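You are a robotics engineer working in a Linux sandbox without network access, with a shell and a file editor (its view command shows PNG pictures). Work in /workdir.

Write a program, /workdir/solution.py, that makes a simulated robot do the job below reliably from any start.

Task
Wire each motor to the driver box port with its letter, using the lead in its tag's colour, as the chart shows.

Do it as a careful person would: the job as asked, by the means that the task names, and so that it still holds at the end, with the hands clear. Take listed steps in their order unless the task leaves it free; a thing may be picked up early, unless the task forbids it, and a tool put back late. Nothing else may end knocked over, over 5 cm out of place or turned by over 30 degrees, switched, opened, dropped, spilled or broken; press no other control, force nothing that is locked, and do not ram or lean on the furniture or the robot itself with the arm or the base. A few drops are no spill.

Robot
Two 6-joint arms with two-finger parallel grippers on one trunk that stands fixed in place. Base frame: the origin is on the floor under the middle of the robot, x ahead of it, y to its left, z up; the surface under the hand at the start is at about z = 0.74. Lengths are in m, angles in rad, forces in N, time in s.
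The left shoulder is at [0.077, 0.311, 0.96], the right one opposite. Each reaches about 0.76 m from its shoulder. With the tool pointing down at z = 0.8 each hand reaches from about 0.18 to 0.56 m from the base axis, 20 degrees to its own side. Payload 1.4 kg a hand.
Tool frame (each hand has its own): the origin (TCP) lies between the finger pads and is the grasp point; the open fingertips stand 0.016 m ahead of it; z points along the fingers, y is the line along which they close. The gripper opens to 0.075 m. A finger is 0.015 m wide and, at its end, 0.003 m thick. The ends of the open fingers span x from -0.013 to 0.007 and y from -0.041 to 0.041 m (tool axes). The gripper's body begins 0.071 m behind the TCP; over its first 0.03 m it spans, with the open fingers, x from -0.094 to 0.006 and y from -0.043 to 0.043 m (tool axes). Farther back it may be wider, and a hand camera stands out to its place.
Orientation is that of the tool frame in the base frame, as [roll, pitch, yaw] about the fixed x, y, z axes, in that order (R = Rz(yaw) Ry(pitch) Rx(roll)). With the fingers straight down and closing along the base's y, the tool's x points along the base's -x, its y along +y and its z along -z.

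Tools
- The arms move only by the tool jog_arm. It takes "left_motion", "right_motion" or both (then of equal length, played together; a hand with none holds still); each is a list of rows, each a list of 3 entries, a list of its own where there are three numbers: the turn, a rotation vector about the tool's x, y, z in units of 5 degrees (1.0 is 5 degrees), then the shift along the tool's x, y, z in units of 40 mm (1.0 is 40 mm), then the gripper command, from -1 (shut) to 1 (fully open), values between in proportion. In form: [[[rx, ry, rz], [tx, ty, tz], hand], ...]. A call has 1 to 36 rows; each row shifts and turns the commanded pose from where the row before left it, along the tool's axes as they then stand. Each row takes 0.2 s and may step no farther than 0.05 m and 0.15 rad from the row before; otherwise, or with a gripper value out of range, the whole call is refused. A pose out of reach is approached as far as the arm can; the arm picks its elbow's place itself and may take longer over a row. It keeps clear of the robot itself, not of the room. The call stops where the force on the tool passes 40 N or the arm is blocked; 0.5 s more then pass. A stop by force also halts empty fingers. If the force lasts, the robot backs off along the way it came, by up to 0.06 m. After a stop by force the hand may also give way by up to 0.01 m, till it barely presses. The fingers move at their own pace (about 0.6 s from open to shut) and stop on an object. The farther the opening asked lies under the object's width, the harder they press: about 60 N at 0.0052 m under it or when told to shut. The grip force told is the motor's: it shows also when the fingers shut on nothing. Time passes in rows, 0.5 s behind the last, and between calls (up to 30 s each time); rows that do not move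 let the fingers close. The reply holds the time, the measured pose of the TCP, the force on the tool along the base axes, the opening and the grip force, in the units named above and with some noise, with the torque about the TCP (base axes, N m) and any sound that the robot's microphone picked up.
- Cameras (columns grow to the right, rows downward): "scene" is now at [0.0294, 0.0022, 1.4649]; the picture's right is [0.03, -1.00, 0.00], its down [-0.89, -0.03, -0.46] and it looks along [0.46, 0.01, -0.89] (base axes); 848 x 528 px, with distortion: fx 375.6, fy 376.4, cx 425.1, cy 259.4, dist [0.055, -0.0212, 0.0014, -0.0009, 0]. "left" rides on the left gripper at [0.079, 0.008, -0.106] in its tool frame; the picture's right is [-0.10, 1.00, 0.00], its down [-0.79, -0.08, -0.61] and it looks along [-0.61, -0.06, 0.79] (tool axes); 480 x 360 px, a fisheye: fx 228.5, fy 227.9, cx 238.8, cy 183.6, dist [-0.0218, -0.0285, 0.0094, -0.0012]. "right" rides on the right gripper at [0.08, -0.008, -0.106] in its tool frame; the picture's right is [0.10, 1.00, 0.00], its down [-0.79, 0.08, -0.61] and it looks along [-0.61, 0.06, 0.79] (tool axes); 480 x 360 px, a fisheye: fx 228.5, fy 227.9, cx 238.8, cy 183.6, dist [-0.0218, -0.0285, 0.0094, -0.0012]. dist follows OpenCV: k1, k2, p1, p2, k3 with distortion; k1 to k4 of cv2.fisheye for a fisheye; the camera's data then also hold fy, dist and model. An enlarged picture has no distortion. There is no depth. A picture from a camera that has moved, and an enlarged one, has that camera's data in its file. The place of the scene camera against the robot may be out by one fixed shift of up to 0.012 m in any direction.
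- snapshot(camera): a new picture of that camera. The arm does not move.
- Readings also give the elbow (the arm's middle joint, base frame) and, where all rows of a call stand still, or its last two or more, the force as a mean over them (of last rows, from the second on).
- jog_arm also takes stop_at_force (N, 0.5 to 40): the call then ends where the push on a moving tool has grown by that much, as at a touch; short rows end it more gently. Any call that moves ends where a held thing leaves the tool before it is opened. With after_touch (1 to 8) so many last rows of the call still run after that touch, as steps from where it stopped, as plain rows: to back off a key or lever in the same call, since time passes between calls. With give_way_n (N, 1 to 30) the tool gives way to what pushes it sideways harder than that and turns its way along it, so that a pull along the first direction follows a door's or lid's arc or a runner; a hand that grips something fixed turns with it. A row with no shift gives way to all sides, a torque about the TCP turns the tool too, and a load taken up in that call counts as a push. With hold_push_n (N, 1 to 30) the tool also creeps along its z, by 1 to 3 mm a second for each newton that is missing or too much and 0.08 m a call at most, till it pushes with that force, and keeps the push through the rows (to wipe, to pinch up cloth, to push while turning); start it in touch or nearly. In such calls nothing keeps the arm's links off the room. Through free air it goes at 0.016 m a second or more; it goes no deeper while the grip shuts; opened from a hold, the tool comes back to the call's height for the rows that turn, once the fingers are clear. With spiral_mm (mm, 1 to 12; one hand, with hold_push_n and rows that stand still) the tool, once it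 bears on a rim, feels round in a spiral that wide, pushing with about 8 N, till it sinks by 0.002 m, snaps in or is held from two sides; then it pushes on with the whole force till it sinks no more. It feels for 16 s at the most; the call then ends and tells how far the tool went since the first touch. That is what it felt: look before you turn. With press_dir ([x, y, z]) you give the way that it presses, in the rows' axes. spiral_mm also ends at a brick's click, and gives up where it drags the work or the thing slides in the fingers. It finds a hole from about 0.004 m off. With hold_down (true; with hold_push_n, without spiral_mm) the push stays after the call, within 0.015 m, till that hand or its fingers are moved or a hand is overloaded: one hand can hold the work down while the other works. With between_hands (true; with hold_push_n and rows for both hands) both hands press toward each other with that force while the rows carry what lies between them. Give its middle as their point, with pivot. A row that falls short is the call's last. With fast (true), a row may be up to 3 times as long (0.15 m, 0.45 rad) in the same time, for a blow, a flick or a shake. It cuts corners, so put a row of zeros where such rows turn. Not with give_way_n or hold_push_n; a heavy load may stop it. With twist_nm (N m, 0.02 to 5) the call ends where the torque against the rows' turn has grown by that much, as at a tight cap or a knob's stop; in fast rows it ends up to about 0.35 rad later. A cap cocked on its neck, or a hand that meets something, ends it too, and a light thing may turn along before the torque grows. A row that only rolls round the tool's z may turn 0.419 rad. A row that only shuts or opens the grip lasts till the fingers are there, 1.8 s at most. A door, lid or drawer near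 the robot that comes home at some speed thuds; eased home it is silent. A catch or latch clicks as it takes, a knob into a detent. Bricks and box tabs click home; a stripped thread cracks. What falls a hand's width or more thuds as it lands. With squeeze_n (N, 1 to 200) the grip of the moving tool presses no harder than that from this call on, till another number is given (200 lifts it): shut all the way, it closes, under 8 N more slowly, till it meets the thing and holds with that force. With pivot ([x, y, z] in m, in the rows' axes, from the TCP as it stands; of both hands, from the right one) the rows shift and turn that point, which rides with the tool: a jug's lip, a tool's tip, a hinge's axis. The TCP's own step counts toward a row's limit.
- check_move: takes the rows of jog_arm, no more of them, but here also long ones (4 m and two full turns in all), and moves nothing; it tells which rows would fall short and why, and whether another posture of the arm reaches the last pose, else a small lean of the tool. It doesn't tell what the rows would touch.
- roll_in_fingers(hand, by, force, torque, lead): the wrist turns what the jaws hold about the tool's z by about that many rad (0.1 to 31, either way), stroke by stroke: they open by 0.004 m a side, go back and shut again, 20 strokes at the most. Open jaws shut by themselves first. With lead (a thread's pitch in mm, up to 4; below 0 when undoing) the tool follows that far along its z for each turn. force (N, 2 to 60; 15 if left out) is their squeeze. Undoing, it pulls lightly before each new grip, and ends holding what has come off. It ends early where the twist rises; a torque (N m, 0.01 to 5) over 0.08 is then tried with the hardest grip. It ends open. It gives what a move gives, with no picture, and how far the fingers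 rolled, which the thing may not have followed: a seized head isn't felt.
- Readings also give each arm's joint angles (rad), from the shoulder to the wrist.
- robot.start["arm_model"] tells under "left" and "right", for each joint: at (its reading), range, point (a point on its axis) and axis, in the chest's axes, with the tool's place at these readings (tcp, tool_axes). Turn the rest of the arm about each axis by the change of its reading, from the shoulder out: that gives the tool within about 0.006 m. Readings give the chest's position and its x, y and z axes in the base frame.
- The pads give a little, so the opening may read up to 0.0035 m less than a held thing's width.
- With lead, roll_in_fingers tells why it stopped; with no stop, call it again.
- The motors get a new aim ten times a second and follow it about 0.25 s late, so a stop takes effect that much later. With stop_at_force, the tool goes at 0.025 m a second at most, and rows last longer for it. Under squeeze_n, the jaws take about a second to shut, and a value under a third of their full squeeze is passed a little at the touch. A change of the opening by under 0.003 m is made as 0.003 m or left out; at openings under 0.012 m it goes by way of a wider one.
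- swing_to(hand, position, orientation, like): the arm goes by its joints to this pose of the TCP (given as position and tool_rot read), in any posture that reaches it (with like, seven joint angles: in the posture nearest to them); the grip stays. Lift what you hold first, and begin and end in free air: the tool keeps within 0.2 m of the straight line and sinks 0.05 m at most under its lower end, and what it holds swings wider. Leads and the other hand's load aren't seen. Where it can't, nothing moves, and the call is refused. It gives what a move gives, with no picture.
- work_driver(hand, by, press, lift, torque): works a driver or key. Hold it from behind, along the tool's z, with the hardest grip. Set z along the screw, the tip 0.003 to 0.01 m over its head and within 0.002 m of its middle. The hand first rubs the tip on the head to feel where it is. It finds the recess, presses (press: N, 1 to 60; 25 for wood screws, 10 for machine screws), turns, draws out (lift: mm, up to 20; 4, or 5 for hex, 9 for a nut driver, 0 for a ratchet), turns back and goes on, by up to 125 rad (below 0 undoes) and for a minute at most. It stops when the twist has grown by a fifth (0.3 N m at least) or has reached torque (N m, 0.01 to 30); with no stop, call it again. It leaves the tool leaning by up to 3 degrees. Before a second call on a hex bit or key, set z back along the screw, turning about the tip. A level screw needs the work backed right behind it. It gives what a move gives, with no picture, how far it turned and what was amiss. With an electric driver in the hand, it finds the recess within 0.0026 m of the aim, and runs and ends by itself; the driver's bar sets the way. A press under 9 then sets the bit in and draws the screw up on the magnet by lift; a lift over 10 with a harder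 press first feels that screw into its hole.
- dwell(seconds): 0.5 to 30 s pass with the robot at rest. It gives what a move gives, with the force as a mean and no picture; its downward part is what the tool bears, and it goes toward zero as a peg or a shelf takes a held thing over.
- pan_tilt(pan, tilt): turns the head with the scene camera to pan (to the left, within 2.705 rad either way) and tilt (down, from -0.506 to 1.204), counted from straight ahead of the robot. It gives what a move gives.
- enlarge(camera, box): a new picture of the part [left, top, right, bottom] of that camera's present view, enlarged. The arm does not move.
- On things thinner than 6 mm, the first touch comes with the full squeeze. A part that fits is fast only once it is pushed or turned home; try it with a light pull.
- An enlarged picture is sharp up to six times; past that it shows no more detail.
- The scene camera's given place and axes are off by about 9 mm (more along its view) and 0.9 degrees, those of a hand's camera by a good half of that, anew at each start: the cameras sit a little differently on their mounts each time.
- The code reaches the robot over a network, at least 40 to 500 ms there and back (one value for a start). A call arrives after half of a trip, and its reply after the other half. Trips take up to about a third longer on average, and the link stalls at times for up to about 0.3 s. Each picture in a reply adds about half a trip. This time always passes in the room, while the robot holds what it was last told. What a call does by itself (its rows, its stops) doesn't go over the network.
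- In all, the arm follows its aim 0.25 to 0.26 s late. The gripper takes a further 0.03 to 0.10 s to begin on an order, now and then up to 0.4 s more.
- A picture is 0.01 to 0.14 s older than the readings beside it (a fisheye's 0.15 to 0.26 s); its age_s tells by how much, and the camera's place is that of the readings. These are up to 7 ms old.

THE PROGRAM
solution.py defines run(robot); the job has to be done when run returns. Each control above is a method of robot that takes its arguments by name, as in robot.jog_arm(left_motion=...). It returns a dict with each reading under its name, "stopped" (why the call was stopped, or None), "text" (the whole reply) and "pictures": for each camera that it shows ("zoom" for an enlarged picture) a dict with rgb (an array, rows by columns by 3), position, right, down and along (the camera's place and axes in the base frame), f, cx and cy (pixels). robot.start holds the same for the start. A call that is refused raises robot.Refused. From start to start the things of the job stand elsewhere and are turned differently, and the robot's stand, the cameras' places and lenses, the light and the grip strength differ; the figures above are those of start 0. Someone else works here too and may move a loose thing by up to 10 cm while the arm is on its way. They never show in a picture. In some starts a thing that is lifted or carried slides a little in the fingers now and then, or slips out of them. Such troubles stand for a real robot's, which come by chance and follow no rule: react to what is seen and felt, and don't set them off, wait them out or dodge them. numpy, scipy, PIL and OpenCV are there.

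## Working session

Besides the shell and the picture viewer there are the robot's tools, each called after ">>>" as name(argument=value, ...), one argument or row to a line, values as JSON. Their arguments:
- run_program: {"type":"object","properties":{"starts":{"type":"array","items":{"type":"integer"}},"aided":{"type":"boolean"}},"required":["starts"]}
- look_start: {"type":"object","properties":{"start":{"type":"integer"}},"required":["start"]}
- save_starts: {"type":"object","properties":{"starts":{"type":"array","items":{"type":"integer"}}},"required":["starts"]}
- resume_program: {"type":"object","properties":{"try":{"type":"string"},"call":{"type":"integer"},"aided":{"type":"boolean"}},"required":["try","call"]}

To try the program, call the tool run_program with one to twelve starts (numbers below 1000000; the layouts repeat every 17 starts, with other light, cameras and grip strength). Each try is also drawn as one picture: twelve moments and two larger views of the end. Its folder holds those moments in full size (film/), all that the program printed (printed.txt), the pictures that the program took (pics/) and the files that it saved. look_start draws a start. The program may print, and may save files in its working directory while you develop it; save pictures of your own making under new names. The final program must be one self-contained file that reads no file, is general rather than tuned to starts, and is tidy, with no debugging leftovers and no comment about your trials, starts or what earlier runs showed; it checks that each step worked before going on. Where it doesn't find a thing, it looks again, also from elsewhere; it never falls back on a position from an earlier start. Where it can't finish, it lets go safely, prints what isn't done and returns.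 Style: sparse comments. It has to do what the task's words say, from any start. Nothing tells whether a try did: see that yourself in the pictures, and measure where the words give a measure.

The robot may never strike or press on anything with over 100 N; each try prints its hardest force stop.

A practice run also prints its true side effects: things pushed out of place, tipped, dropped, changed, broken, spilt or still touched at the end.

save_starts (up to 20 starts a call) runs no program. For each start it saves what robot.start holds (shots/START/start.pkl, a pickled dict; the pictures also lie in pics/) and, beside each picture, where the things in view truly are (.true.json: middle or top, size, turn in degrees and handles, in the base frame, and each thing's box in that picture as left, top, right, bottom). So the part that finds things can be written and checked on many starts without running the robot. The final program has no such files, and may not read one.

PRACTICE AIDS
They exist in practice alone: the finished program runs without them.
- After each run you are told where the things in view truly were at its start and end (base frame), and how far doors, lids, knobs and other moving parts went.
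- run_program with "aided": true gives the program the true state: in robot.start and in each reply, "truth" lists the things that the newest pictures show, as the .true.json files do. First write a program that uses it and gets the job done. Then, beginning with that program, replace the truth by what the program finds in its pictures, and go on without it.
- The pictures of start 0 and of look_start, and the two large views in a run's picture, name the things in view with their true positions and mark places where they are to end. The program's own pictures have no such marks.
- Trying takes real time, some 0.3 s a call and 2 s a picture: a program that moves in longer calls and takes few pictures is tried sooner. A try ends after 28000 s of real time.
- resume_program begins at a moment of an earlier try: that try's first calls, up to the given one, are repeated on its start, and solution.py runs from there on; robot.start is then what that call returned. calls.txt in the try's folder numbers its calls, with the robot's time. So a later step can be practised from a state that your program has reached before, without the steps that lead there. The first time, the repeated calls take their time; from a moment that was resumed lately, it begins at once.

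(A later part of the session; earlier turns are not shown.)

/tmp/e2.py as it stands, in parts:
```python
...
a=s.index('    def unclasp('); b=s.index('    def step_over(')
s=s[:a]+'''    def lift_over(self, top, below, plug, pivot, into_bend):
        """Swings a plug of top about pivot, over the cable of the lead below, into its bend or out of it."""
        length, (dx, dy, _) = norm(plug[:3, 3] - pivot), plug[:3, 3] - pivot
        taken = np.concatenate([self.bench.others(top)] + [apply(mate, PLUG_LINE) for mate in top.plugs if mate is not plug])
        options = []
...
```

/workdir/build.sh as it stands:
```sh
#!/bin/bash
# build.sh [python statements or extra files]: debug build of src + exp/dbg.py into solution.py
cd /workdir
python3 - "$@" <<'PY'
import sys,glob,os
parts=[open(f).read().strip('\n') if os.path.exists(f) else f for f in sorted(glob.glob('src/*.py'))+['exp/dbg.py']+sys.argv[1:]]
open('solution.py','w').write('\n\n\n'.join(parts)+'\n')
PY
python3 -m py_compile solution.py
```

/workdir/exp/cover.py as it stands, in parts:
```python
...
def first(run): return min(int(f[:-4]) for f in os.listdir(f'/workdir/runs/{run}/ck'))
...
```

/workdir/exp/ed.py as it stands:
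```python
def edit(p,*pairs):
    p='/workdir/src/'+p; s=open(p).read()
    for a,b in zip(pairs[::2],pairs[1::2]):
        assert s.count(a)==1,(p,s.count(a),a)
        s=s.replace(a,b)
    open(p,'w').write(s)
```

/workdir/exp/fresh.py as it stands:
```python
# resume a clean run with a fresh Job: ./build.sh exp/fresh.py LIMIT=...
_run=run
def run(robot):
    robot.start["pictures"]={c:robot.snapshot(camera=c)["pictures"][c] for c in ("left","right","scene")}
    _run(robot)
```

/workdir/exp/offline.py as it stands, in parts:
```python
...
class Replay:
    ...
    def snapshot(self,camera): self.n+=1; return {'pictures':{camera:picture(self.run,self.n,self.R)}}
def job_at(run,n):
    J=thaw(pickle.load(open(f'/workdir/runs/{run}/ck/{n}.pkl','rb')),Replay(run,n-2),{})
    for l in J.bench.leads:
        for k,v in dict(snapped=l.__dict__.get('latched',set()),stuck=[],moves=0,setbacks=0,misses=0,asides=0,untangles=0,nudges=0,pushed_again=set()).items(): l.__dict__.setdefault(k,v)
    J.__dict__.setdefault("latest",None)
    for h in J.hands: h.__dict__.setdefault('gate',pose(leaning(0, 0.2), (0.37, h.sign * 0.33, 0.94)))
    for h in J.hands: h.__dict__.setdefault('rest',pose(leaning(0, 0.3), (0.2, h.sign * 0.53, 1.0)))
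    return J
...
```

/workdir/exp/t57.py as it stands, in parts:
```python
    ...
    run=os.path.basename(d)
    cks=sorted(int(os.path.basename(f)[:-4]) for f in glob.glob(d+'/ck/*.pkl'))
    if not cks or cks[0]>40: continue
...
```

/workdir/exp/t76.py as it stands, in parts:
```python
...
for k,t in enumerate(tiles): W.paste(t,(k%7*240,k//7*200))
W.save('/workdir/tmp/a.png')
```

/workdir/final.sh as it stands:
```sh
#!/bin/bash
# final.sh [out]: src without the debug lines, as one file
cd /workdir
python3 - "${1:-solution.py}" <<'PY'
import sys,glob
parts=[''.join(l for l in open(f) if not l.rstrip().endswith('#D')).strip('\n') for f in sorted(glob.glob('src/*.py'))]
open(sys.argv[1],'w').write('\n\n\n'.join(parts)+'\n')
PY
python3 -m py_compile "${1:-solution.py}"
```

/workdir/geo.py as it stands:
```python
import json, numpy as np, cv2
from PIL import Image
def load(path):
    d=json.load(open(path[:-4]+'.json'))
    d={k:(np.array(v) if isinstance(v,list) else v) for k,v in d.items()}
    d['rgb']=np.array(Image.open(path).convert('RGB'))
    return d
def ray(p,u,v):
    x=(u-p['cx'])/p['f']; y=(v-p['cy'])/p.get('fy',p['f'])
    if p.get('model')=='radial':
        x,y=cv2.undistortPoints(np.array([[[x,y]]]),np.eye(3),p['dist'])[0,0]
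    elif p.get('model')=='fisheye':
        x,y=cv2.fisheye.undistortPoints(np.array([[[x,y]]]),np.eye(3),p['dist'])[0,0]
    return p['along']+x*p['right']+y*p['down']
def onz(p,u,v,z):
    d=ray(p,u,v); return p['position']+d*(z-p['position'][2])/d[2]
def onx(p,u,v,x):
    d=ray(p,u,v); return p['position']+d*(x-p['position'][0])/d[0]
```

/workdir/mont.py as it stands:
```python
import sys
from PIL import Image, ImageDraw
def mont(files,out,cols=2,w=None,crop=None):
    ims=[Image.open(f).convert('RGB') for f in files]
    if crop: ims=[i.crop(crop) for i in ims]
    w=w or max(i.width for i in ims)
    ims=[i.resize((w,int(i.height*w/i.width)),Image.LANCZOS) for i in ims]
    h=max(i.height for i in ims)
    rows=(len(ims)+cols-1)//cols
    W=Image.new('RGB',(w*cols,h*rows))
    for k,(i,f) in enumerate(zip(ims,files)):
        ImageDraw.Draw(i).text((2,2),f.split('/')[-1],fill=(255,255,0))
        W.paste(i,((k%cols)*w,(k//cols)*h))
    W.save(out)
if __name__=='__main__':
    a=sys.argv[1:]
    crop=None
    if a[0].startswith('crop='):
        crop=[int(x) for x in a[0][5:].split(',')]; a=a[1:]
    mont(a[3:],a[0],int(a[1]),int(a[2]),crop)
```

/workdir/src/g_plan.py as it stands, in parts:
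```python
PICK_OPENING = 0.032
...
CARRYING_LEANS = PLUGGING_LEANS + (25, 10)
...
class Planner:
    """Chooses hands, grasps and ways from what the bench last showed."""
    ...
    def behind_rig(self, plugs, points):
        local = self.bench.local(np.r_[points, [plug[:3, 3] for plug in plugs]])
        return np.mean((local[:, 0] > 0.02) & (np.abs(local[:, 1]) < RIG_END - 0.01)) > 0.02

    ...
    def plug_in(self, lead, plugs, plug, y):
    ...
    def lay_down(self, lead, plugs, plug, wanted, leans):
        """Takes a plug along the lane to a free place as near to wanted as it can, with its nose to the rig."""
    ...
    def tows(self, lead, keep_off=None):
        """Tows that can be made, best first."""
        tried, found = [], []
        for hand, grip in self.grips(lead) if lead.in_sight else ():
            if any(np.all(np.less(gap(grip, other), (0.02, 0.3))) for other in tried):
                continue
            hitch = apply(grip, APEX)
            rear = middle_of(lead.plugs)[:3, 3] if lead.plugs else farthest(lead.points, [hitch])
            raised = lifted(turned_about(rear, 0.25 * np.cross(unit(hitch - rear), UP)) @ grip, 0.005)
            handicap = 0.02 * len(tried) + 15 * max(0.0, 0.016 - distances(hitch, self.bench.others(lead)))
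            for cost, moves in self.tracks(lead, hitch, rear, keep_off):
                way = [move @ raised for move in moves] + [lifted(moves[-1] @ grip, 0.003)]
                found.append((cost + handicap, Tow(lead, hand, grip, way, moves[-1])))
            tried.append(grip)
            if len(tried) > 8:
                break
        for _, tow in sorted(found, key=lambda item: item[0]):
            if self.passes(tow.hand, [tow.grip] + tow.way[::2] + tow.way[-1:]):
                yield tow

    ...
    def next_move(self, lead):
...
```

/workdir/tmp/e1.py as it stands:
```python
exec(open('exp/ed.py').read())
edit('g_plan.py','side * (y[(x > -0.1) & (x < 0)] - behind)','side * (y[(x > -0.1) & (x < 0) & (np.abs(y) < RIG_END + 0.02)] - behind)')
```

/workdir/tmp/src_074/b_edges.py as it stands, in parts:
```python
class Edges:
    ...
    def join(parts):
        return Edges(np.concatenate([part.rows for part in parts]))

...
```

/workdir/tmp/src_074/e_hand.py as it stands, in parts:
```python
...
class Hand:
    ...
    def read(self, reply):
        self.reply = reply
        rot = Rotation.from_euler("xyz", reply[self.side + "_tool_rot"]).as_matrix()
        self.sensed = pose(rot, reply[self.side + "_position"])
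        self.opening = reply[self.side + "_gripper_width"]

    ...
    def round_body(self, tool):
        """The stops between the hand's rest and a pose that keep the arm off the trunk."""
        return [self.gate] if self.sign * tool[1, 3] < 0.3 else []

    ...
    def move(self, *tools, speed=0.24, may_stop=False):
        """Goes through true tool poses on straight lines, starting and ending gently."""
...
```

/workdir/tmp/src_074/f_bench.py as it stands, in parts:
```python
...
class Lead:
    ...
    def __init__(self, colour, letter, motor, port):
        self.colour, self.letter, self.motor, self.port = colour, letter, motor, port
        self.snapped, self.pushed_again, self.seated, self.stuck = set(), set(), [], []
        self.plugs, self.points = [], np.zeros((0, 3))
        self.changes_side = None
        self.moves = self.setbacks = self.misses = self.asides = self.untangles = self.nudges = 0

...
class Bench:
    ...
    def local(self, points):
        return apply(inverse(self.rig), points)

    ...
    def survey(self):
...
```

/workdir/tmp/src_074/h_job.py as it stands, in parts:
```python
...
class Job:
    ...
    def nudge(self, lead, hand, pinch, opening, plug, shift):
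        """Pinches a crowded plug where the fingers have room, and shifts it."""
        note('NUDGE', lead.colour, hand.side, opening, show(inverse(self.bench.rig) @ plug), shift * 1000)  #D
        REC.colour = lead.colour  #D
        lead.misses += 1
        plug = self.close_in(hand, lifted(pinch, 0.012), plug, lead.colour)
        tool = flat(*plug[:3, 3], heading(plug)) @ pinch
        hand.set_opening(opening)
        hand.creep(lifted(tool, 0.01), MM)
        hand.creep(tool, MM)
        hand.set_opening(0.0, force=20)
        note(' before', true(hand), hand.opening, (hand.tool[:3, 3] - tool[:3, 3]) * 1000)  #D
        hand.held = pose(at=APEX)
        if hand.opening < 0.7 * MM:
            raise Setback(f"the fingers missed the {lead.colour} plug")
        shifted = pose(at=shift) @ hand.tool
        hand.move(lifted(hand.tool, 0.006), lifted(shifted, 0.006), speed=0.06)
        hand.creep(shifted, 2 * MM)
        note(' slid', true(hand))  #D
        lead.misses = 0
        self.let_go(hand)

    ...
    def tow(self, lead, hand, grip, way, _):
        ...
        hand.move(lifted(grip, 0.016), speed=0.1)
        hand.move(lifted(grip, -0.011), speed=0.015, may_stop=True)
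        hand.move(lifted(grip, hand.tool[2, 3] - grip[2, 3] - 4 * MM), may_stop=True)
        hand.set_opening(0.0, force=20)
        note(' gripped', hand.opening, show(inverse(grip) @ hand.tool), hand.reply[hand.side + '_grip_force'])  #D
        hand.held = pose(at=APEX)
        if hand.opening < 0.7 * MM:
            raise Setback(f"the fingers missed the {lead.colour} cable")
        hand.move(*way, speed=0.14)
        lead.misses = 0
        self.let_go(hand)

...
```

```bash
cd /workdir; cat exp/offline.py | head -30; ./build.sh; cat > exp/t79.py <<'E'
exec(open('/workdir/exp/offline.py').read())
import sys,glob,re,os
note=lambda *a:None
new=Planner.by_plug
def old(self, lead, plugs, points):
    if len(plugs) != len(lead.empty) or self.behind_rig(plugs, points): return None
    pairs, leans = self.pairs(lead, plugs), CARRYING_LEANS
    y, side = lead.port if lead.port in pairs else lead.motor, np.sign(lead.motor - lead.port)
    if len(pairs) > 1 and (self.bench.local(pairs[lead.motor][:3, 3])[1] - y) * side < 0.02:
        return self.lay_down(lead, plugs, pairs[lead.motor], y + 0.047 * side, leans)
    in_front = self.bench.local(pairs[y][:3, 3])[0] < 0
    return (self.plug_in(lead, plugs, pairs[y], y) or self.lay_down(lead, plugs, pairs[y], y, leans + (-10, -25) * bool(in_front)))
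def brief(m,b):
    if m is None: return None
    if isinstance(m,Tow): return ('tow',m.lead.colour,m.hand.side,*np.round(b.local(m.way[-1][:3,3])[:2]*1000))
    if isinstance(m,Carry): return ('carry',m.lead.colour,m.hand.side,'rev' if m.grasp[0,2]<0 else 'fwd',*np.round(b.local(m.way[-1][:3,3])[:2]*1000)) if m.way else 'again'
    return 'nudge'
n=0
for d in sorted(sum((glob.glob(f'/workdir/runs/{r}_*') for r in sys.argv[1:]),[])):
    run=os.path.basename(d)
    for ck in sorted(int(re.findall(r'\d+',os.path.basename(f))[0]) for f in glob.glob(d+'/*ck*')+glob.glob(d+'/job*')):
        res=[]
        for f in (old,new):
            Planner.by_plug=f
            J=job_at(run,ck); b=J.bench
            todo=[l for l in b.leads if l.empty]
            if not todo: break
            lead=min(todo,key=J.urgency)
            if lead.seated or not lead.changes_side: break
            res.append(brief(J.planner.next_move(lead),b))
        if len(res)==2:
            n+=1
            if res[0]!=res[1]: print(run,ck,[str(v) for v in res[0] or []],[str(v) for v in res[1] or []],flush=True)
print('states',n)
E
ls runs/069_start1243 | head -8 | tr '\n' ' '
```

```text
# offline helpers: load a checkpointed job with its survey pictures
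exec(open('/workdir/exp/lib.py').read())
def note(*a): print(*a)
def show(T): return '%s %s'%((T[:3,3]*1000).round(0),eul(T).round(0))
src=open('/workdir/exp/dbg.py').read()
exec(src[src.index('def thaw'):src.index('def checkpoint')])
def picture(run,n,R=None):
    R=R or replies(run); x=[x for x in R if x[0]==n][0]
    (k,p),=x[3]['cams'].items(); p=dict(p); p['rgb']=cv2.imread(glob.glob(f'/workdir/runs/{run}/p/{n:04d}_*')[0])[...,::-1]; return p
class Replay:
    def __init__(self,run,n): self.run,self.n,self.R=run,n,replies(run)
    Refused=KeyError
    def check_move(self,**k): return {'text':'every row is in reach'}
    def enlarge(self,camera,box): self.n+=1; return {'pictures':{'zoom':picture(self.run,self.n,self.R)}}
    def snapshot(self,camera): self.n+=1; return {'pictures':{camera:picture(self.run,self.n,self.R)}}
def job_at(run,n):
    J=thaw(pickle.load(open(f'/workdir/runs/{run}/ck/{n}.pkl','rb')),Replay(run,n-2),{})
    for l in J.bench.leads:
        for k,v in dict(snapped=l.__dict__.get('latched',set()),stuck=[],moves=0,setbacks=0,misses=0,asides=0,untangles=0,nudges=0,pushed_again=set()).items(): l.__dict__.setdefault(k,v)
    J.__dict__.setdefault("latest",None)
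    for h in J.hands: h.__dict__.setdefault('gate',pose(leaning(0, 0.2), (0.37, h.sign * 0.33, 0.94)))
    for h in J.hands: h.__dict__.setdefault('rest',pose(leaning(0, 0.3), (0.2, h.sign * 0.53, 1.0)))
    return J
RGB={'red':(220,0,0),'yellow':(200,170,0),'green':(0,160,0),'blue':(0,60,230)}
def draw(J,ways=(),size=1.5):
    b=J.bench; im=np.full((int(620/size),int(1320/size),3),255,'u1')
    def P(p): x,y,_=b.local(p); return (int((0.66-y)*1000/size),int((0.32-x)*1000/size))
    for p in b.chart.data: cv2.circle(im,P(np.r_[p,0.74]),1,(200,200,200))
    for s in b.solids(): cv2.rectangle(im,P(apply(b.rig,s[0])),P(apply(b.rig,s[1])),(0,0,0))
    cv2.line(im,P(apply(b.rig,(-.22,-1,0))),P(apply(b.rig,(-.22,1,0))),(150,150,150))
calls.txt ck film film.png log.txt p pics printed.txt 
```

```bash
cd /workdir && python3 - <<'E'
p='exp/t79.py'; s=open(p).read()
s=s.replace("glob.glob(d+'/*ck*')+glob.glob(d+'/job*')","glob.glob(d+'/ck/*.pkl')")
s=s.replace("""            if lead.seated or not lead.changes_side: break
""","""            if lead.seated: break
            b.survey()
""")
open(p,'w').write(s)
E
(OMP_NUM_THREADS=1 OPENBLAS_NUM_THREADS=1 timeout 560 python3 exp/t79.py 069 > tmp/ab1.txt 2>&1 &) ; OMP_NUM_THREADS=1 OPENBLAS_NUM_THREADS=1 timeout 560 python3 exp/t79.py 033 > tmp/ab2.txt 2>&1; sleep 5; cut -c1-200 tmp/ab1.txt tmp/ab2.txt | tail -30
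```

```text
(no output)
```

```bash
cd /workdir && sed -i "s/^print('states',n)/    print('#',run,n,flush=True)/" exp/t79.py && export OMP_NUM_THREADS=1 OPENBLAS_NUM_THREADS=1 && cp solution.py tmp/dbg_ab.py && head -3 exp/lib.py; (python3 exp/t79.py 069 > tmp/ab1.txt 2>&1 &) ; (python3 exp/t79.py 033 > tmp/ab2.txt 2>&1 &); sleep 240; cut -c1-200 tmp/ab1.txt tmp/ab2.txt | tail -30
```

```text
import sys; sys.path.insert(0,'/workdir')
import geo, pickle, glob, time, json
for f in sorted(glob.glob('/workdir/src/*.py')): exec(compile(open(f).read(),f,'exec'))
# 069_start1243 8
# 069_start1247 19
# 033_start342 8
# 033_start343 16
# 033_start344 23
# 033_start347 31
# 033_start348 39
```

```bash
cd /workdir && python3 - <<'E'
import glob,os,cv2,numpy as np
fs=sorted(glob.glob('runs/074_start1357/pics/*_zoom.png'),key=lambda f:int(os.path.basename(f).split('_')[0]))
ims=[];last=-9
for f in fs:
    n=int(os.path.basename(f).split('_')[0]); 
    if n>85: break
    if n<17: continue
    im=cv2.imread(f)
    if im.shape[1]>600:
        second=n==last+1; last=n
        if not second: continue
        im=im[60:527,200:700]
    im=cv2.resize(im,(330,310)); im=np.clip(im*1.25,0,255).astype('u1'); cv2.putText(im,str(n),(4,14),0,0.5,(255,255,255),1); ims.append(im)
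ims+=[0*ims[0]]*(-len(ims)%4)
cv2.imwrite('tmp/a.png',np.vstack([np.hstack(ims[i:i+4]) for i in range(0,len(ims),4)]))
E
sed -n 16,70p runs/074_start1357/calls.txt | awk '{printf "%s:%s ", $1, substr($4,1,3)}'
```

```text
16:enl 17:enl 18:che 19:che 20:che 21:jog 22:enl 23:jog 24:jog 25:dwe 26:jog 27:dwe 28:jog 29:jog 30:jog 31:dwe 32:jog 33:jog 34:swi 35:enl 36:enl 37:che 38:che 39:che 40:jog 41:enl 42:jog 43:jog 44:jog 45:jog 46:jog 47:jog 48:jog 49:jog 50:jog 51:swi 52:enl 53:enl 54:che 55:che 56:che 57:che 58:che 59:jog 60:enl 61:jog 62:jog 63:jog 64:jog 65:jog 66:jog 67:jog 68:jog 69:enl 70:enl 
```

View /workdir/tmp/a.png

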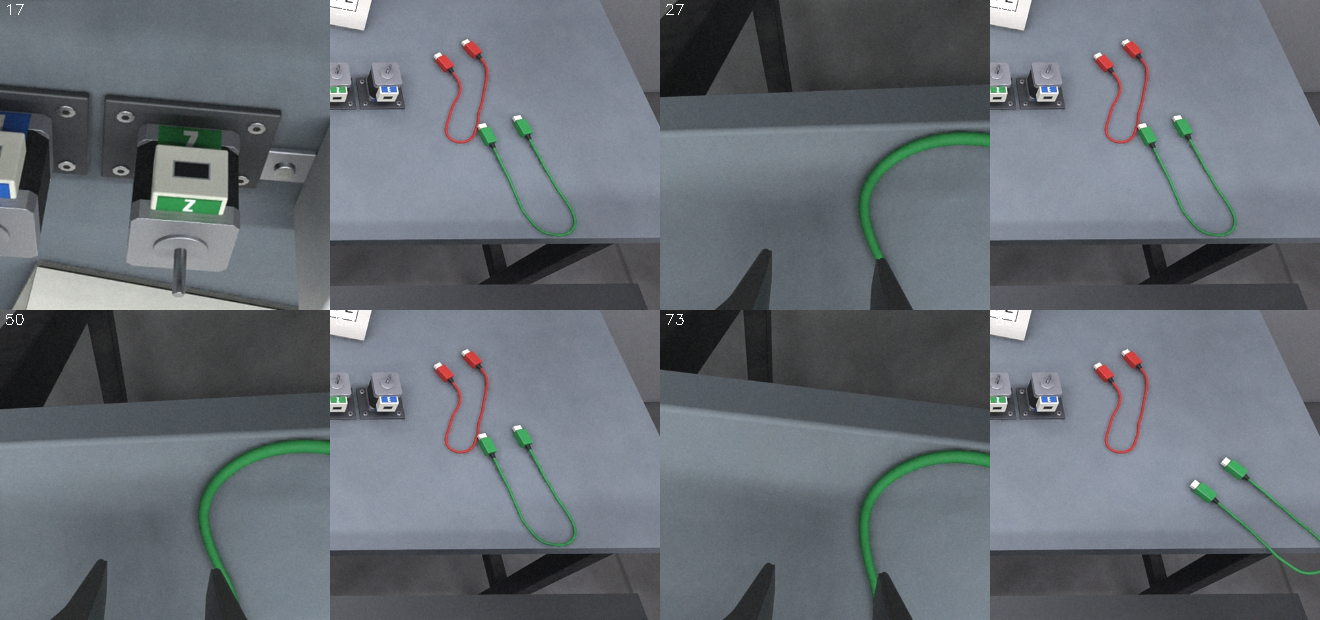

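```bash
cd /workdir && sleep 560; cut -c1-200 tmp/ab1.txt tmp/ab2.txt | grep -v "^#"; tail -qn1 tmp/ab1.txt tmp/ab2.txt
```

```text
# 069_start1281 94
# 033_start367 109
```

```bash
cd /workdir && pkill -f exp/t79.py; ./final.sh && grep -n "note(\|#D\|REC\|LIMIT\|STRICT\|checkpoint\|truth\| open(" solution.py; awk 'length>120{print FNR": "length}' solution.py; cp solution.py tmp/final_076.py; rm -rf tmp/src_076; cp -r src tmp/src_076; ls runs | grep "start1[34][0-9][0-9]$" | sed 's/.*start//' | sort -u | tr '\n' ' '
```

```text
1315 1332 1343 1344 1345 1346 1347 1348 1349 1350 1351 1352 1353 1354 1355 1356 1357 1358 1359 1360 1361 1362 1363 1364 1365 1366 
```

>>> run_program(
  starts=[1367,1368,1369,1370,1371,1372,1373,1374,1375,1376,1379,1396],
)

```text
start 1367: the program ran to its end; ended at 538 s after 392 calls; force stops 0; side effects: none; picture: runs/076_start1367/film.png
truly, at the start (base frame, m): red lead middle [0.573, -0.321, 0.743]; red plug middle [0.676, -0.314, 0.746], turned -103.0 degrees; red plug middle [0.663, -0.373, 0.746], turned -103.0 degrees; yellow lead middle [0.412, 0.503, 0.743]; yellow plug middle [0.512, 0.474, 0.746], turned -123.0 degrees; yellow plug middle [0.479, 0.424, 0.746], turned -123.0 degrees; green lead middle [0.424, -0.5, 0.743]; green plug middle [0.524, -0.474, 0.746], turned -59.0 degrees; green plug middle [0.493, -0.423, 0.746], turned -59.0 degrees; blue lead middle [0.58, 0.343, 0.743]; blue plug middle [0.677, 0.308, 0.746], turned -93.0 degrees; blue plug middle [0.681, 0.368, 0.746], turned -93.0 degrees
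truly, at the end (base frame, m): red lead middle [0.412, 0.119, 0.759]; red plug middle [0.497, 0.22, 0.776], turned -90.0 degrees; red plug middle [0.497, 0.019, 0.776], turned -91.0 degrees; yellow lead middle [0.4, 0.099, 0.759]; yellow plug middle [0.497, 0.142, 0.776], turned -90.0 degrees; yellow plug middle [0.497, 0.057, 0.776], turned -90.0 degrees; green lead middle [0.4, -0.099, 0.759]; green plug middle [0.497, -0.142, 0.776], turned -90.0 degrees; green plug middle [0.497, -0.057, 0.776], turned -90.0 degrees; blue lead middle [0.412, -0.12, 0.759]; blue plug middle [0.497, -0.22, 0.776], turned -90.0 degrees; blue plug middle [0.497, -0.019, 0.776], turned -90.0 degrees

start 1368: the program ran to its end; ended at 431 s after 356 calls; force stops 0; side effects: none; picture: runs/076_start1368/film.png
truly, at the start (base frame, m): red lead middle [0.395, -0.217, 0.743]; red plug middle [0.493, -0.183, 0.746], turned -87.0 degrees; red plug middle [0.496, -0.243, 0.746], turned -87.0 degrees; yellow lead middle [0.443, 0.468, 0.743]; yellow plug middle [0.512, 0.545, 0.746], turned -59.0 degrees; yellow plug middle [0.544, 0.494, 0.746], turned -59.0 degrees; green lead middle [0.357, -0.35, 0.743]; green plug middle [0.452, -0.389, 0.746], turned -95.0 degrees; green plug middle [0.458, -0.329, 0.746], turned -95.0 degrees; blue lead middle [0.583, 0.383, 0.743]; blue plug middle [0.689, 0.382, 0.746], turned -69.0 degrees; blue plug middle [0.667, 0.438, 0.746], turned -69.0 degrees
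truly, at the end (base frame, m): red lead middle [0.362, 0.219, 0.759]; red plug middle [0.447, 0.32, 0.776], turned -90.0 degrees; red plug middle [0.447, 0.119, 0.776], turned -90.0 degrees; yellow lead middle [0.35, 0.199, 0.759]; yellow plug middle [0.447, 0.242, 0.776], turned -90.0 degrees; yellow plug middle [0.447, 0.157, 0.776], turned -90.0 degrees; green lead middle [0.35, 0.0, 0.759]; green plug middle [0.447, -0.042, 0.776], turned -90.0 degrees; green plug middle [0.447, 0.043, 0.776], turned -90.0 degrees; blue lead middle [0.362, -0.017, 0.759]; blue plug middle [0.447, -0.12, 0.776], turned -90.0 degrees; blue plug middle [0.447, 0.081, 0.776], turned -90.0 degrees

start 1369: the program ran to its end; ended at 492 s after 394 calls; force stops 0; side effects: none; picture: runs/076_start1369/film.png
truly, at the start (base frame, m): red lead middle [0.594, -0.165, 0.743]; red plug middle [0.686, -0.107, 0.746], turned -100.0 degrees; red plug middle [0.676, -0.166, 0.746], turned -100.0 degrees; yellow lead middle [0.316, 0.508, 0.742]; yellow plug middle [0.419, 0.515, 0.746], turned -104.0 degrees; yellow plug middle [0.405, 0.456, 0.746], turned -104.0 degrees; green lead middle [0.397, -0.348, 0.743]; green plug middle [0.5, -0.341, 0.746], turned -70.0 degrees; green plug middle [0.479, -0.285, 0.746], turned -70.0 degrees; blue lead middle [0.411, 0.404, 0.743]; blue plug middle [0.514, 0.403, 0.746], turned -74.0 degrees; blue plug middle [0.497, 0.461, 0.746], turned -74.0 degrees
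truly, at the end (base frame, m): red lead middle [0.416, 0.207, 0.759]; red plug middle [0.497, 0.32, 0.776], turned -90.0 degrees; red plug middle [0.497, 0.119, 0.776], turned -90.0 degrees; yellow lead middle [0.4, 0.199, 0.759]; yellow plug middle [0.497, 0.242, 0.776], turned -90.0 degrees; yellow plug middle [0.497, 0.157, 0.776], turned -90.0 degrees; green lead middle [0.4, 0.0, 0.758]; green plug middle [0.497, -0.042, 0.776], turned -90.0 degrees; green plug middle [0.497, 0.043, 0.776], turned -90.0 degrees; blue lead middle [0.412, -0.02, 0.759]; blue plug middle [0.497, -0.12, 0.776], turned -90.0 degrees; blue plug middle [0.497, 0.081, 0.776], turned -90.0 degrees

start 1370: the program ran to its end; ended at 546 s after 460 calls; force stops 0; side effects: none; picture: runs/076_start1370/film.png
truly, at the start (base frame, m): red lead middle [0.567, -0.348, 0.743]; red plug middle [0.663, -0.306, 0.746], turned -119.0 degrees; red plug middle [0.633, -0.358, 0.746], turned -119.0 degrees; yellow lead middle [0.41, 0.277, 0.743]; yellow plug middle [0.493, 0.341, 0.746], turned -70.0 degrees; yellow plug middle [0.514, 0.284, 0.746], turned -70.0 degrees; green lead middle [0.464, -0.456, 0.743]; green plug middle [0.522, -0.541, 0.746], turned -129.0 degrees; green plug middle [0.56, -0.494, 0.746], turned -129.0 degrees; blue lead middle [0.511, 0.161, 0.744]; blue plug middle [0.563, 0.072, 0.746], turned -88.0 degrees; blue plug middle [0.561, 0.132, 0.746], turned -88.0 degrees
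truly, at the end (base frame, m): red lead middle [0.368, 0.005, 0.759]; red plug middle [0.447, 0.12, 0.776], turned -90.0 degrees; red plug middle [0.447, -0.081, 0.776], turned -90.0 degrees; yellow lead middle [0.35, 0.001, 0.759]; yellow plug middle [0.447, 0.042, 0.776], turned -90.0 degrees; yellow plug middle [0.447, -0.043, 0.776], turned -90.0 degrees; green lead middle [0.35, -0.201, 0.759]; green plug middle [0.447, -0.242, 0.776], turned -90.0 degrees; green plug middle [0.447, -0.157, 0.776], turned -90.0 degrees; blue lead middle [0.376, -0.199, 0.76]; blue plug middle [0.447, -0.32, 0.776], turned -90.0 degrees; blue plug middle [0.447, -0.119, 0.776], turned -90.0 degrees

start 1371: the program ran to its end; ended at 377 s after 357 calls; force stops 0; side effects: none; picture: runs/076_start1371/film.png
truly, at the start (base frame, m): red lead middle [0.496, -0.357, 0.743]; red plug middle [0.578, -0.304, 0.746], turned -64.0 degrees; red plug middle [0.604, -0.358, 0.746], turned -64.0 degrees; yellow lead middle [0.351, 0.483, 0.743]; yellow plug middle [0.455, 0.479, 0.746], turned -109.0 degrees; yellow plug middle [0.436, 0.423, 0.746], turned -109.0 degrees; green lead middle [0.349, -0.415, 0.743]; green plug middle [0.444, -0.456, 0.746], turned -96.0 degrees; green plug middle [0.45, -0.396, 0.746], turned -96.0 degrees; blue lead middle [0.421, 0.322, 0.743]; blue plug middle [0.525, 0.316, 0.746], turned -76.0 degrees; blue plug middle [0.511, 0.375, 0.746], turned -76.0 degrees
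truly, at the end (base frame, m): red lead middle [0.363, 0.124, 0.759]; red plug middle [0.447, 0.22, 0.776], turned -90.0 degrees; red plug middle [0.447, 0.019, 0.776], turned -90.0 degrees; yellow lead middle [0.35, 0.1, 0.759]; yellow plug middle [0.447, 0.142, 0.776], turned -90.0 degrees; yellow plug middle [0.447, 0.057, 0.776], turned -90.0 degrees; green lead middle [0.35, -0.099, 0.759]; green plug middle [0.447, -0.142, 0.776], turned -90.0 degrees; green plug middle [0.447, -0.057, 0.776], turned -90.0 degrees; blue lead middle [0.362, -0.12, 0.759]; blue plug middle [0.447, -0.22, 0.776], turned -90.0 degrees; blue plug middle [0.447, -0.019, 0.776], turned -90.0 degrees

start 1372: the program ran to its end; ended at 431 s after 374 calls; force stops 0; side effects: none; picture: runs/076_start1372/film.png
truly, at the start (base frame, m): red lead middle [0.491, -0.299, 0.743]; red plug middle [0.596, -0.307, 0.746], turned -116.0 degrees; red plug middle [0.57, -0.361, 0.746], turned -116.0 degrees; yellow lead middle [0.277, 0.458, 0.743]; yellow plug middle [0.38, 0.455, 0.746], turned -109.0 degrees; yellow plug middle [0.361, 0.398, 0.746], turned -109.0 degrees; green lead middle [0.32, -0.417, 0.743]; green plug middle [0.399, -0.483, 0.746], turned -113.0 degrees; green plug middle [0.422, -0.428, 0.746], turned -113.0 degrees; blue lead middle [0.581, 0.28, 0.743]; blue plug middle [0.675, 0.236, 0.746], turned -98.0 degrees; blue plug middle [0.683, 0.296, 0.746], turned -98.0 degrees
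truly, at the end (base frame, m): red lead middle [0.363, 0.116, 0.758]; red plug middle [0.447, 0.22, 0.776], turned -90.0 degrees; red plug middle [0.447, 0.019, 0.776], turned -90.0 degrees; yellow lead middle [0.35, 0.099, 0.759]; yellow plug middle [0.447, 0.142, 0.776], turned -90.0 degrees; yellow plug middle [0.447, 0.057, 0.776], turned -90.0 degrees; green lead middle [0.35, -0.099, 0.759]; green plug middle [0.447, -0.142, 0.776], turned -90.0 degrees; green plug middle [0.447, -0.057, 0.776], turned -90.0 degrees; blue lead middle [0.362, -0.12, 0.758]; blue plug middle [0.447, -0.22, 0.776], turned -90.0 degrees; blue plug middle [0.447, -0.019, 0.776], turned -90.0 degrees

start 1373: the program ran to its end; ended at 619 s after 411 calls; force stops 0; side effects: none; picture: runs/076_start1373/film.png
truly, at the start (base frame, m): red lead middle [0.447, -0.259, 0.744]; red plug middle [0.554, -0.269, 0.746], turned -120.0 degrees; red plug middle [0.523, -0.321, 0.746], turned -120.0 degrees; yellow lead middle [0.373, 0.372, 0.743]; yellow plug middle [0.476, 0.377, 0.746], turned -104.0 degrees; yellow plug middle [0.461, 0.319, 0.746], turned -104.0 degrees; green lead middle [0.425, -0.487, 0.743]; green plug middle [0.526, -0.465, 0.746], turned -61.0 degrees; green plug middle [0.497, -0.413, 0.746], turned -61.0 degrees; blue lead middle [0.591, 0.332, 0.743]; blue plug middle [0.683, 0.283, 0.746], turned -101.0 degrees; blue plug middle [0.695, 0.342, 0.746], turned -101.0 degrees
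truly, at the end (base frame, m): red lead middle [0.363, 0.113, 0.76]; red plug middle [0.447, 0.22, 0.776], turned -90.0 degrees; red plug middle [0.447, 0.019, 0.776], turned -90.0 degrees; yellow lead middle [0.349, 0.099, 0.759]; yellow plug middle [0.446, 0.142, 0.776], turned -90.0 degrees; yellow plug middle [0.446, 0.057, 0.776], turned -91.0 degrees; green lead middle [0.35, -0.1, 0.759]; green plug middle [0.447, -0.142, 0.776], turned -90.0 degrees; green plug middle [0.447, -0.057, 0.776], turned -90.0 degrees; blue lead middle [0.362, -0.12, 0.759]; blue plug middle [0.447, -0.22, 0.776], turned -90.0 degrees; blue plug middle [0.447, -0.019, 0.776], turned -90.0 degrees

start 1374: the program ran to its end; ended at 647 s after 440 calls; force stops 0; side effects: none; picture: runs/076_start1374/film.png
truly, at the start (base frame, m): red lead middle [0.467, -0.358, 0.743]; red plug middle [0.544, -0.335, 0.746], turned -62.0 degrees; red plug middle [0.572, -0.388, 0.746], turned -62.0 degrees; yellow lead middle [0.449, 0.45, 0.743]; yellow plug middle [0.552, 0.44, 0.746], turned -113.0 degrees; yellow plug middle [0.529, 0.384, 0.746], turned -113.0 degrees; green lead middle [0.318, -0.424, 0.743]; green plug middle [0.421, -0.431, 0.746], turned -77.0 degrees; green plug middle [0.407, -0.372, 0.747], turned -77.0 degrees; blue lead middle [0.585, 0.286, 0.743]; blue plug middle [0.687, 0.269, 0.746], turned -83.0 degrees; blue plug middle [0.679, 0.329, 0.746], turned -83.0 degrees
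truly, at the end (base frame, m): red lead middle [0.366, 0.131, 0.759]; red plug middle [0.447, 0.22, 0.776], turned -89.0 degrees; red plug middle [0.447, 0.019, 0.776], turned -90.0 degrees; yellow lead middle [0.35, 0.1, 0.759]; yellow plug middle [0.447, 0.142, 0.776], turned -90.0 degrees; yellow plug middle [0.447, 0.057, 0.776], turned -90.0 degrees; green lead middle [0.35, -0.099, 0.759]; green plug middle [0.447, -0.142, 0.776], turned -90.0 degrees; green plug middle [0.447, -0.057, 0.776], turned -90.0 degrees; blue lead middle [0.362, -0.12, 0.759]; blue plug middle [0.447, -0.22, 0.776], turned -90.0 degrees; blue plug middle [0.447, -0.019, 0.776], turned -90.0 degrees
Trying again: the fingers missed the green cable
Trying again: the fingers missed the green cable
Trying again: the fingers missed the green cable
Trying again: the fingers missed the green cable

start 1375: the program ran to its end; ended at 625 s after 454 calls; force stops 0; side effects: none; picture: runs/076_start1375/film.png
truly, at the start (base frame, m): red lead middle [0.537, -0.317, 0.744]; red plug middle [0.613, -0.248, 0.746], turned -64.0 degrees; red plug middle [0.639, -0.302, 0.746], turned -64.0 degrees; yellow lead middle [0.436, 0.363, 0.743]; yellow plug middle [0.54, 0.366, 0.746], turned -105.0 degrees; yellow plug middle [0.524, 0.308, 0.746], turned -105.0 degrees; green lead middle [0.485, -0.355, 0.743]; green plug middle [0.586, -0.373, 0.746], turned -83.0 degrees; green plug middle [0.579, -0.313, 0.746], turned -83.0 degrees; blue lead middle [0.566, 0.351, 0.745]; blue plug middle [0.667, 0.321, 0.746], turned -84.0 degrees; blue plug middle [0.66, 0.381, 0.746], turned -84.0 degrees
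truly, at the end (base frame, m): red lead middle [0.412, 0.119, 0.759]; red plug middle [0.497, 0.22, 0.776], turned -90.0 degrees; red plug middle [0.497, 0.019, 0.776], turned -90.0 degrees; yellow lead middle [0.4, 0.098, 0.759]; yellow plug middle [0.497, 0.142, 0.776], turned -90.0 degrees; yellow plug middle [0.497, 0.057, 0.776], turned -90.0 degrees; green lead middle [0.4, -0.099, 0.758]; green plug middle [0.497, -0.142, 0.776], turned -90.0 degrees; green plug middle [0.497, -0.057, 0.776], turned -90.0 degrees; blue lead middle [0.412, -0.116, 0.757]; blue plug middle [0.497, -0.22, 0.776], turned -90.0 degrees; blue plug middle [0.497, -0.019, 0.776], turned -90.0 degrees

start 1376: the program ran to its end; ended at 654 s after 439 calls; force stops 0; side effects: none; picture: runs/076_start1376/film.png
truly, at the start (base frame, m): red lead middle [0.499, -0.329, 0.744]; red plug middle [0.607, -0.307, 0.746], turned -116.0 degrees; red plug middle [0.58, -0.361, 0.746], turned -116.0 degrees; yellow lead middle [0.362, 0.322, 0.744]; yellow plug middle [0.464, 0.32, 0.746], turned -108.0 degrees; yellow plug middle [0.448, 0.263, 0.747], turned -110.0 degrees; green lead middle [0.485, -0.4, 0.743]; green plug middle [0.559, -0.472, 0.746], turned -118.0 degrees; green plug middle [0.586, -0.419, 0.746], turned -118.0 degrees; blue lead middle [0.431, 0.287, 0.743]; blue plug middle [0.535, 0.286, 0.746], turned -108.0 degrees
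truly, at the end (base frame, m): red lead middle [0.366, 0.058, 0.759]; red plug middle [0.447, 0.17, 0.776], turned -90.0 degrees; red plug middle [0.447, -0.031, 0.776], turned -90.0 degrees; yellow lead middle [0.35, 0.048, 0.759]; yellow plug middle [0.447, 0.092, 0.776], turned -90.0 degrees; yellow plug middle [0.447, 0.007, 0.776], turned -90.0 degrees; green lead middle [0.35, -0.149, 0.759]; green plug middle [0.447, -0.192, 0.776], turned -90.0 degrees; green plug middle [0.447, -0.107, 0.776], turned -90.0 degrees; blue lead middle [0.362, -0.17, 0.759]; blue plug middle [0.447, -0.27, 0.776], turned -90.0 degrees; blue plug middle [0.447, -0.069, 0.776], turned -90.0 degrees

start 1379: the program ran to its end; ended at 533 s after 408 calls; force stops 0; side effects: none; picture: runs/076_start1379/film.png
truly, at the start (base frame, m): red lead middle [0.566, -0.311, 0.743]; red plug middle [0.669, -0.287, 0.746], turned -127.0 degrees; red plug middle [0.632, -0.335, 0.746], turned -127.0 degrees; yellow lead middle [0.421, 0.391, 0.743]; yellow plug middle [0.522, 0.414, 0.746], turned -94.0 degrees; yellow plug middle [0.518, 0.354, 0.746], turned -94.0 degrees; green lead middle [0.365, -0.513, 0.743]; green plug middle [0.463, -0.478, 0.746], turned -53.0 degrees; green plug middle [0.427, -0.43, 0.746], turned -53.0 degrees; blue lead middle [0.398, 0.274, 0.743]; blue plug middle [0.497, 0.245, 0.746], turned -89.0 degrees; blue plug middle [0.497, 0.305, 0.746], turned -89.0 degrees
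truly, at the end (base frame, m): red lead middle [0.367, 0.055, 0.759]; red plug middle [0.447, 0.17, 0.776], turned -90.0 degrees; red plug middle [0.447, -0.031, 0.776], turned -90.0 degrees; yellow lead middle [0.35, 0.051, 0.758]; yellow plug middle [0.447, 0.092, 0.776], turned -90.0 degrees; yellow plug middle [0.446, 0.007, 0.776], turned -91.0 degrees; green lead middle [0.35, -0.15, 0.759]; green plug middle [0.447, -0.192, 0.776], turned -90.0 degrees; green plug middle [0.447, -0.107, 0.776], turned -90.0 degrees; blue lead middle [0.362, -0.17, 0.759]; blue plug middle [0.447, -0.27, 0.776], turned -90.0 degrees; blue plug middle [0.447, -0.069, 0.776], turned -90.0 degrees

start 1396: the program ran to its end; ended at 489 s after 435 calls; force stops 0; side effects: none; picture: runs/076_start1396/film.png
truly, at the start (base frame, m): red lead middle [0.566, -0.311, 0.743]; red plug middle [0.669, -0.287, 0.746], turned -127.0 degrees; red plug middle [0.632, -0.335, 0.746], turned -127.0 degrees; yellow lead middle [0.421, 0.391, 0.743]; yellow plug middle [0.522, 0.414, 0.746], turned -94.0 degrees; yellow plug middle [0.518, 0.354, 0.746], turned -94.0 degrees; green lead middle [0.365, -0.513, 0.743]; green plug middle [0.463, -0.478, 0.746], turned -53.0 degrees; green plug middle [0.427, -0.43, 0.746], turned -53.0 degrees; blue lead middle [0.398, 0.274, 0.743]; blue plug middle [0.497, 0.245, 0.746], turned -89.0 degrees; blue plug middle [0.497, 0.305, 0.746], turned -89.0 degrees
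truly, at the end (base frame, m): red lead middle [0.367, 0.056, 0.759]; red plug middle [0.447, 0.17, 0.776], turned -90.0 degrees; red plug middle [0.447, -0.031, 0.776], turned -91.0 degrees; yellow lead middle [0.35, 0.051, 0.759]; yellow plug middle [0.447, 0.092, 0.776], turned -91.0 degrees; yellow plug middle [0.447, 0.007, 0.776], turned -91.0 degrees; green lead middle [0.35, -0.149, 0.759]; green plug middle [0.447, -0.192, 0.776], turned -90.0 degrees; green plug middle [0.447, -0.107, 0.776], turned -90.0 degrees; blue lead middle [0.362, -0.17, 0.759]; blue plug middle [0.447, -0.27, 0.776], turned -90.0 degrees; blue plug middle [0.447, -0.069, 0.776], turned -90.0 degrees
```

```bash
cd /workdir; sed -n 16,110p runs/076_start1374/calls.txt | awk '{printf "%s:%s ", $1, substr($4,1,3)}'; cat > solution.py <<'E'
def run(robot):
    print("\n".join(l for l in robot.start["text"].split("\n") if not l.startswith(("left","chest","head")))[:1100])
    robot.snapshot(camera="scene"); robot.snapshot(camera="right")
E
```

```text
16:enl 17:enl 18:che 19:che 20:che 21:jog 22:enl 23:jog 24:jog 25:jog 26:jog 27:jog 28:jog 29:jog 30:jog 31:jog 32:swi 33:enl 34:enl 35:che 36:che 37:che 38:jog 39:enl 40:jog 41:jog 42:dwe 43:jog 44:dwe 45:jog 46:jog 47:jog 48:dwe 49:jog 50:jog 51:swi 52:enl 53:enl 54:che 55:che 56:che 57:jog 58:enl 59:jog 60:jog 61:jog 62:jog 63:jog 64:jog 65:jog 66:jog 67:jog 68:swi 69:enl 70:enl 71:che 72:che 73:che 74:jog 75:enl 76:jog 77:jog 78:jog 79:jog 80:jog 81:jog 82:jog 83:jog 84:jog 85:swi 86:enl 87:enl 88:che 89:jog 90:enl 91:jog 92:enl 93:jog 94:enl 95:jog 96:jog 97:enl 98:jog 99:jog 100:jog 101:jog 102:jog 103:enl 104:enl 105:che 106:jog 107:enl 108:jog 109:enl 110:jog 
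```

>>> resume_program(
  try="074_start1357",
  call=24,
  aided=true,
)

```text
start 1357: the program ran to its end; ended at 32 s after 2 calls; force stops 0; side effects: none; picture: runs/077_start1357/film.png
truly, at the start (base frame, m): red lead middle [0.467, -0.358, 0.743]; red plug middle [0.544, -0.335, 0.746], turned -62.0 degrees; red plug middle [0.572, -0.388, 0.746], turned -62.0 degrees; yellow lead middle [0.449, 0.45, 0.743]; yellow plug middle [0.552, 0.44, 0.746], turned -113.0 degrees; yellow plug middle [0.529, 0.384, 0.746], turned -113.0 degrees; green lead middle [0.318, -0.424, 0.743]; green plug middle [0.421, -0.431, 0.746], turned -77.0 degrees; green plug middle [0.407, -0.372, 0.747], turned -77.0 degrees; blue lead middle [0.585, 0.286, 0.743]; blue plug middle [0.687, 0.269, 0.746], turned -83.0 degrees; blue plug middle [0.679, 0.329, 0.746], turned -83.0 degrees
truly, at the end (base frame, m): red lead middle [0.467, -0.358, 0.743]; red plug middle [0.544, -0.335, 0.746], turned -62.0 degrees; red plug middle [0.572, -0.388, 0.746], turned -62.0 degrees; yellow lead middle [0.449, 0.45, 0.743]; yellow plug middle [0.552, 0.44, 0.746], turned -113.0 degrees; yellow plug middle [0.529, 0.384, 0.746], turned -113.0 degrees; green lead middle [0.318, -0.424, 0.743]; green plug middle [0.421, -0.431, 0.746], turned -77.0 degrees; green plug middle [0.407, -0.372, 0.747], turned -77.0 degrees; blue lead middle [0.585, 0.286, 0.743]; blue plug middle [0.687, 0.269, 0.746], turned -83.0 degrees; blue plug middle [0.679, 0.329, 0.746], turned -83.0 degrees
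time_s: 31.3
right_position: [0.2835, -0.4561, 0.7624]
right_tool_rot: [3.14, 0.227, 2.956]
right_contact_force: [0.6, 0.7, 0.7]
right_ft_torque: [0.01, 0.01, 0.02]
right_gripper_width: 0.032
right_grip_force: 0.0
right_joint angles: [-0.602, 0.351, 0.0, 2.384, 0.199, 1.477, -0.408]
right_elbow: [0.1511, -0.363, 1.208]
right hand out of reach, approached as far as the arm can: row 7 (row 7: the arm would meet the robot's body; short by 0.003 m and 0.0 rad)
right joints allow a turn about the tool's z of: [0.0, -1.571]
```

```bash
cd /workdir && cp tmp/final_076.py solution.py; python3 mont.py tmp/a.png 2 700 runs/077*/pics/*_scene.png runs/077*/pics/*_right.png
```

```text
(no output)
```

View /workdir/tmp/a.png

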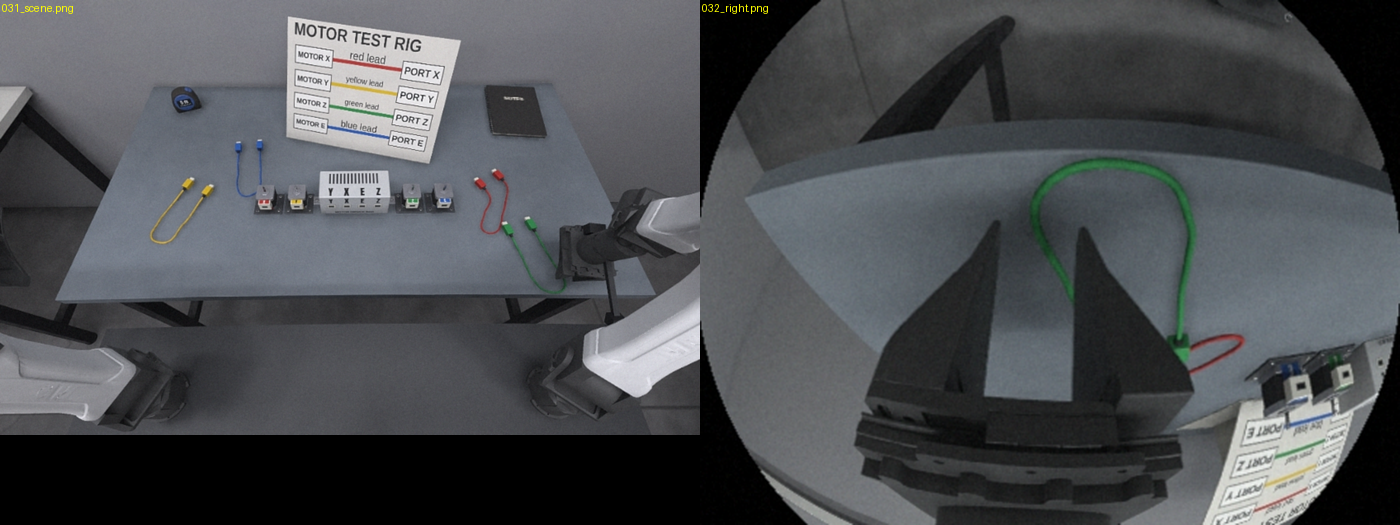

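```bash
cd /workdir && python3 - <<'E'
exec(open('exp/ed.py').read())
edit('g_plan.py',
'''        """Tows that can be made, best first."""
        tried, found = [], []
''','''        """Tows that can be made, best first, leaving out the grips that have just failed."""
        tried, found = lead.failed_grips[-3:], []
''')
edit('f_bench.py',
'''        self.plugs, self.points = [], np.zeros((0, 3))
''','''        self.plugs, self.points, self.failed_grips = [], np.zeros((0, 3)), []
''')
edit('h_job.py',
'''        lead.misses += 1
        hand.order = PICK_OPENING
        hand.move(*hand.round_body(grip)''','''        lead.misses += 1
        lead.failed_grips.append(grip)
        hand.order = PICK_OPENING
        hand.move(*hand.round_body(grip)''',
'''        hand.move(*way, speed=0.14)
        lead.misses = 0
''','''        hand.move(*way, speed=0.14)
        lead.misses, lead.failed_grips = 0, []
''')
E
sed -i 's/nudges=0,pushed_again/nudges=0,failed_grips=[],pushed_again/' exp/offline.py exp/again.py; ./build.sh "LIMIT=130"
```

```text
(no output)
```

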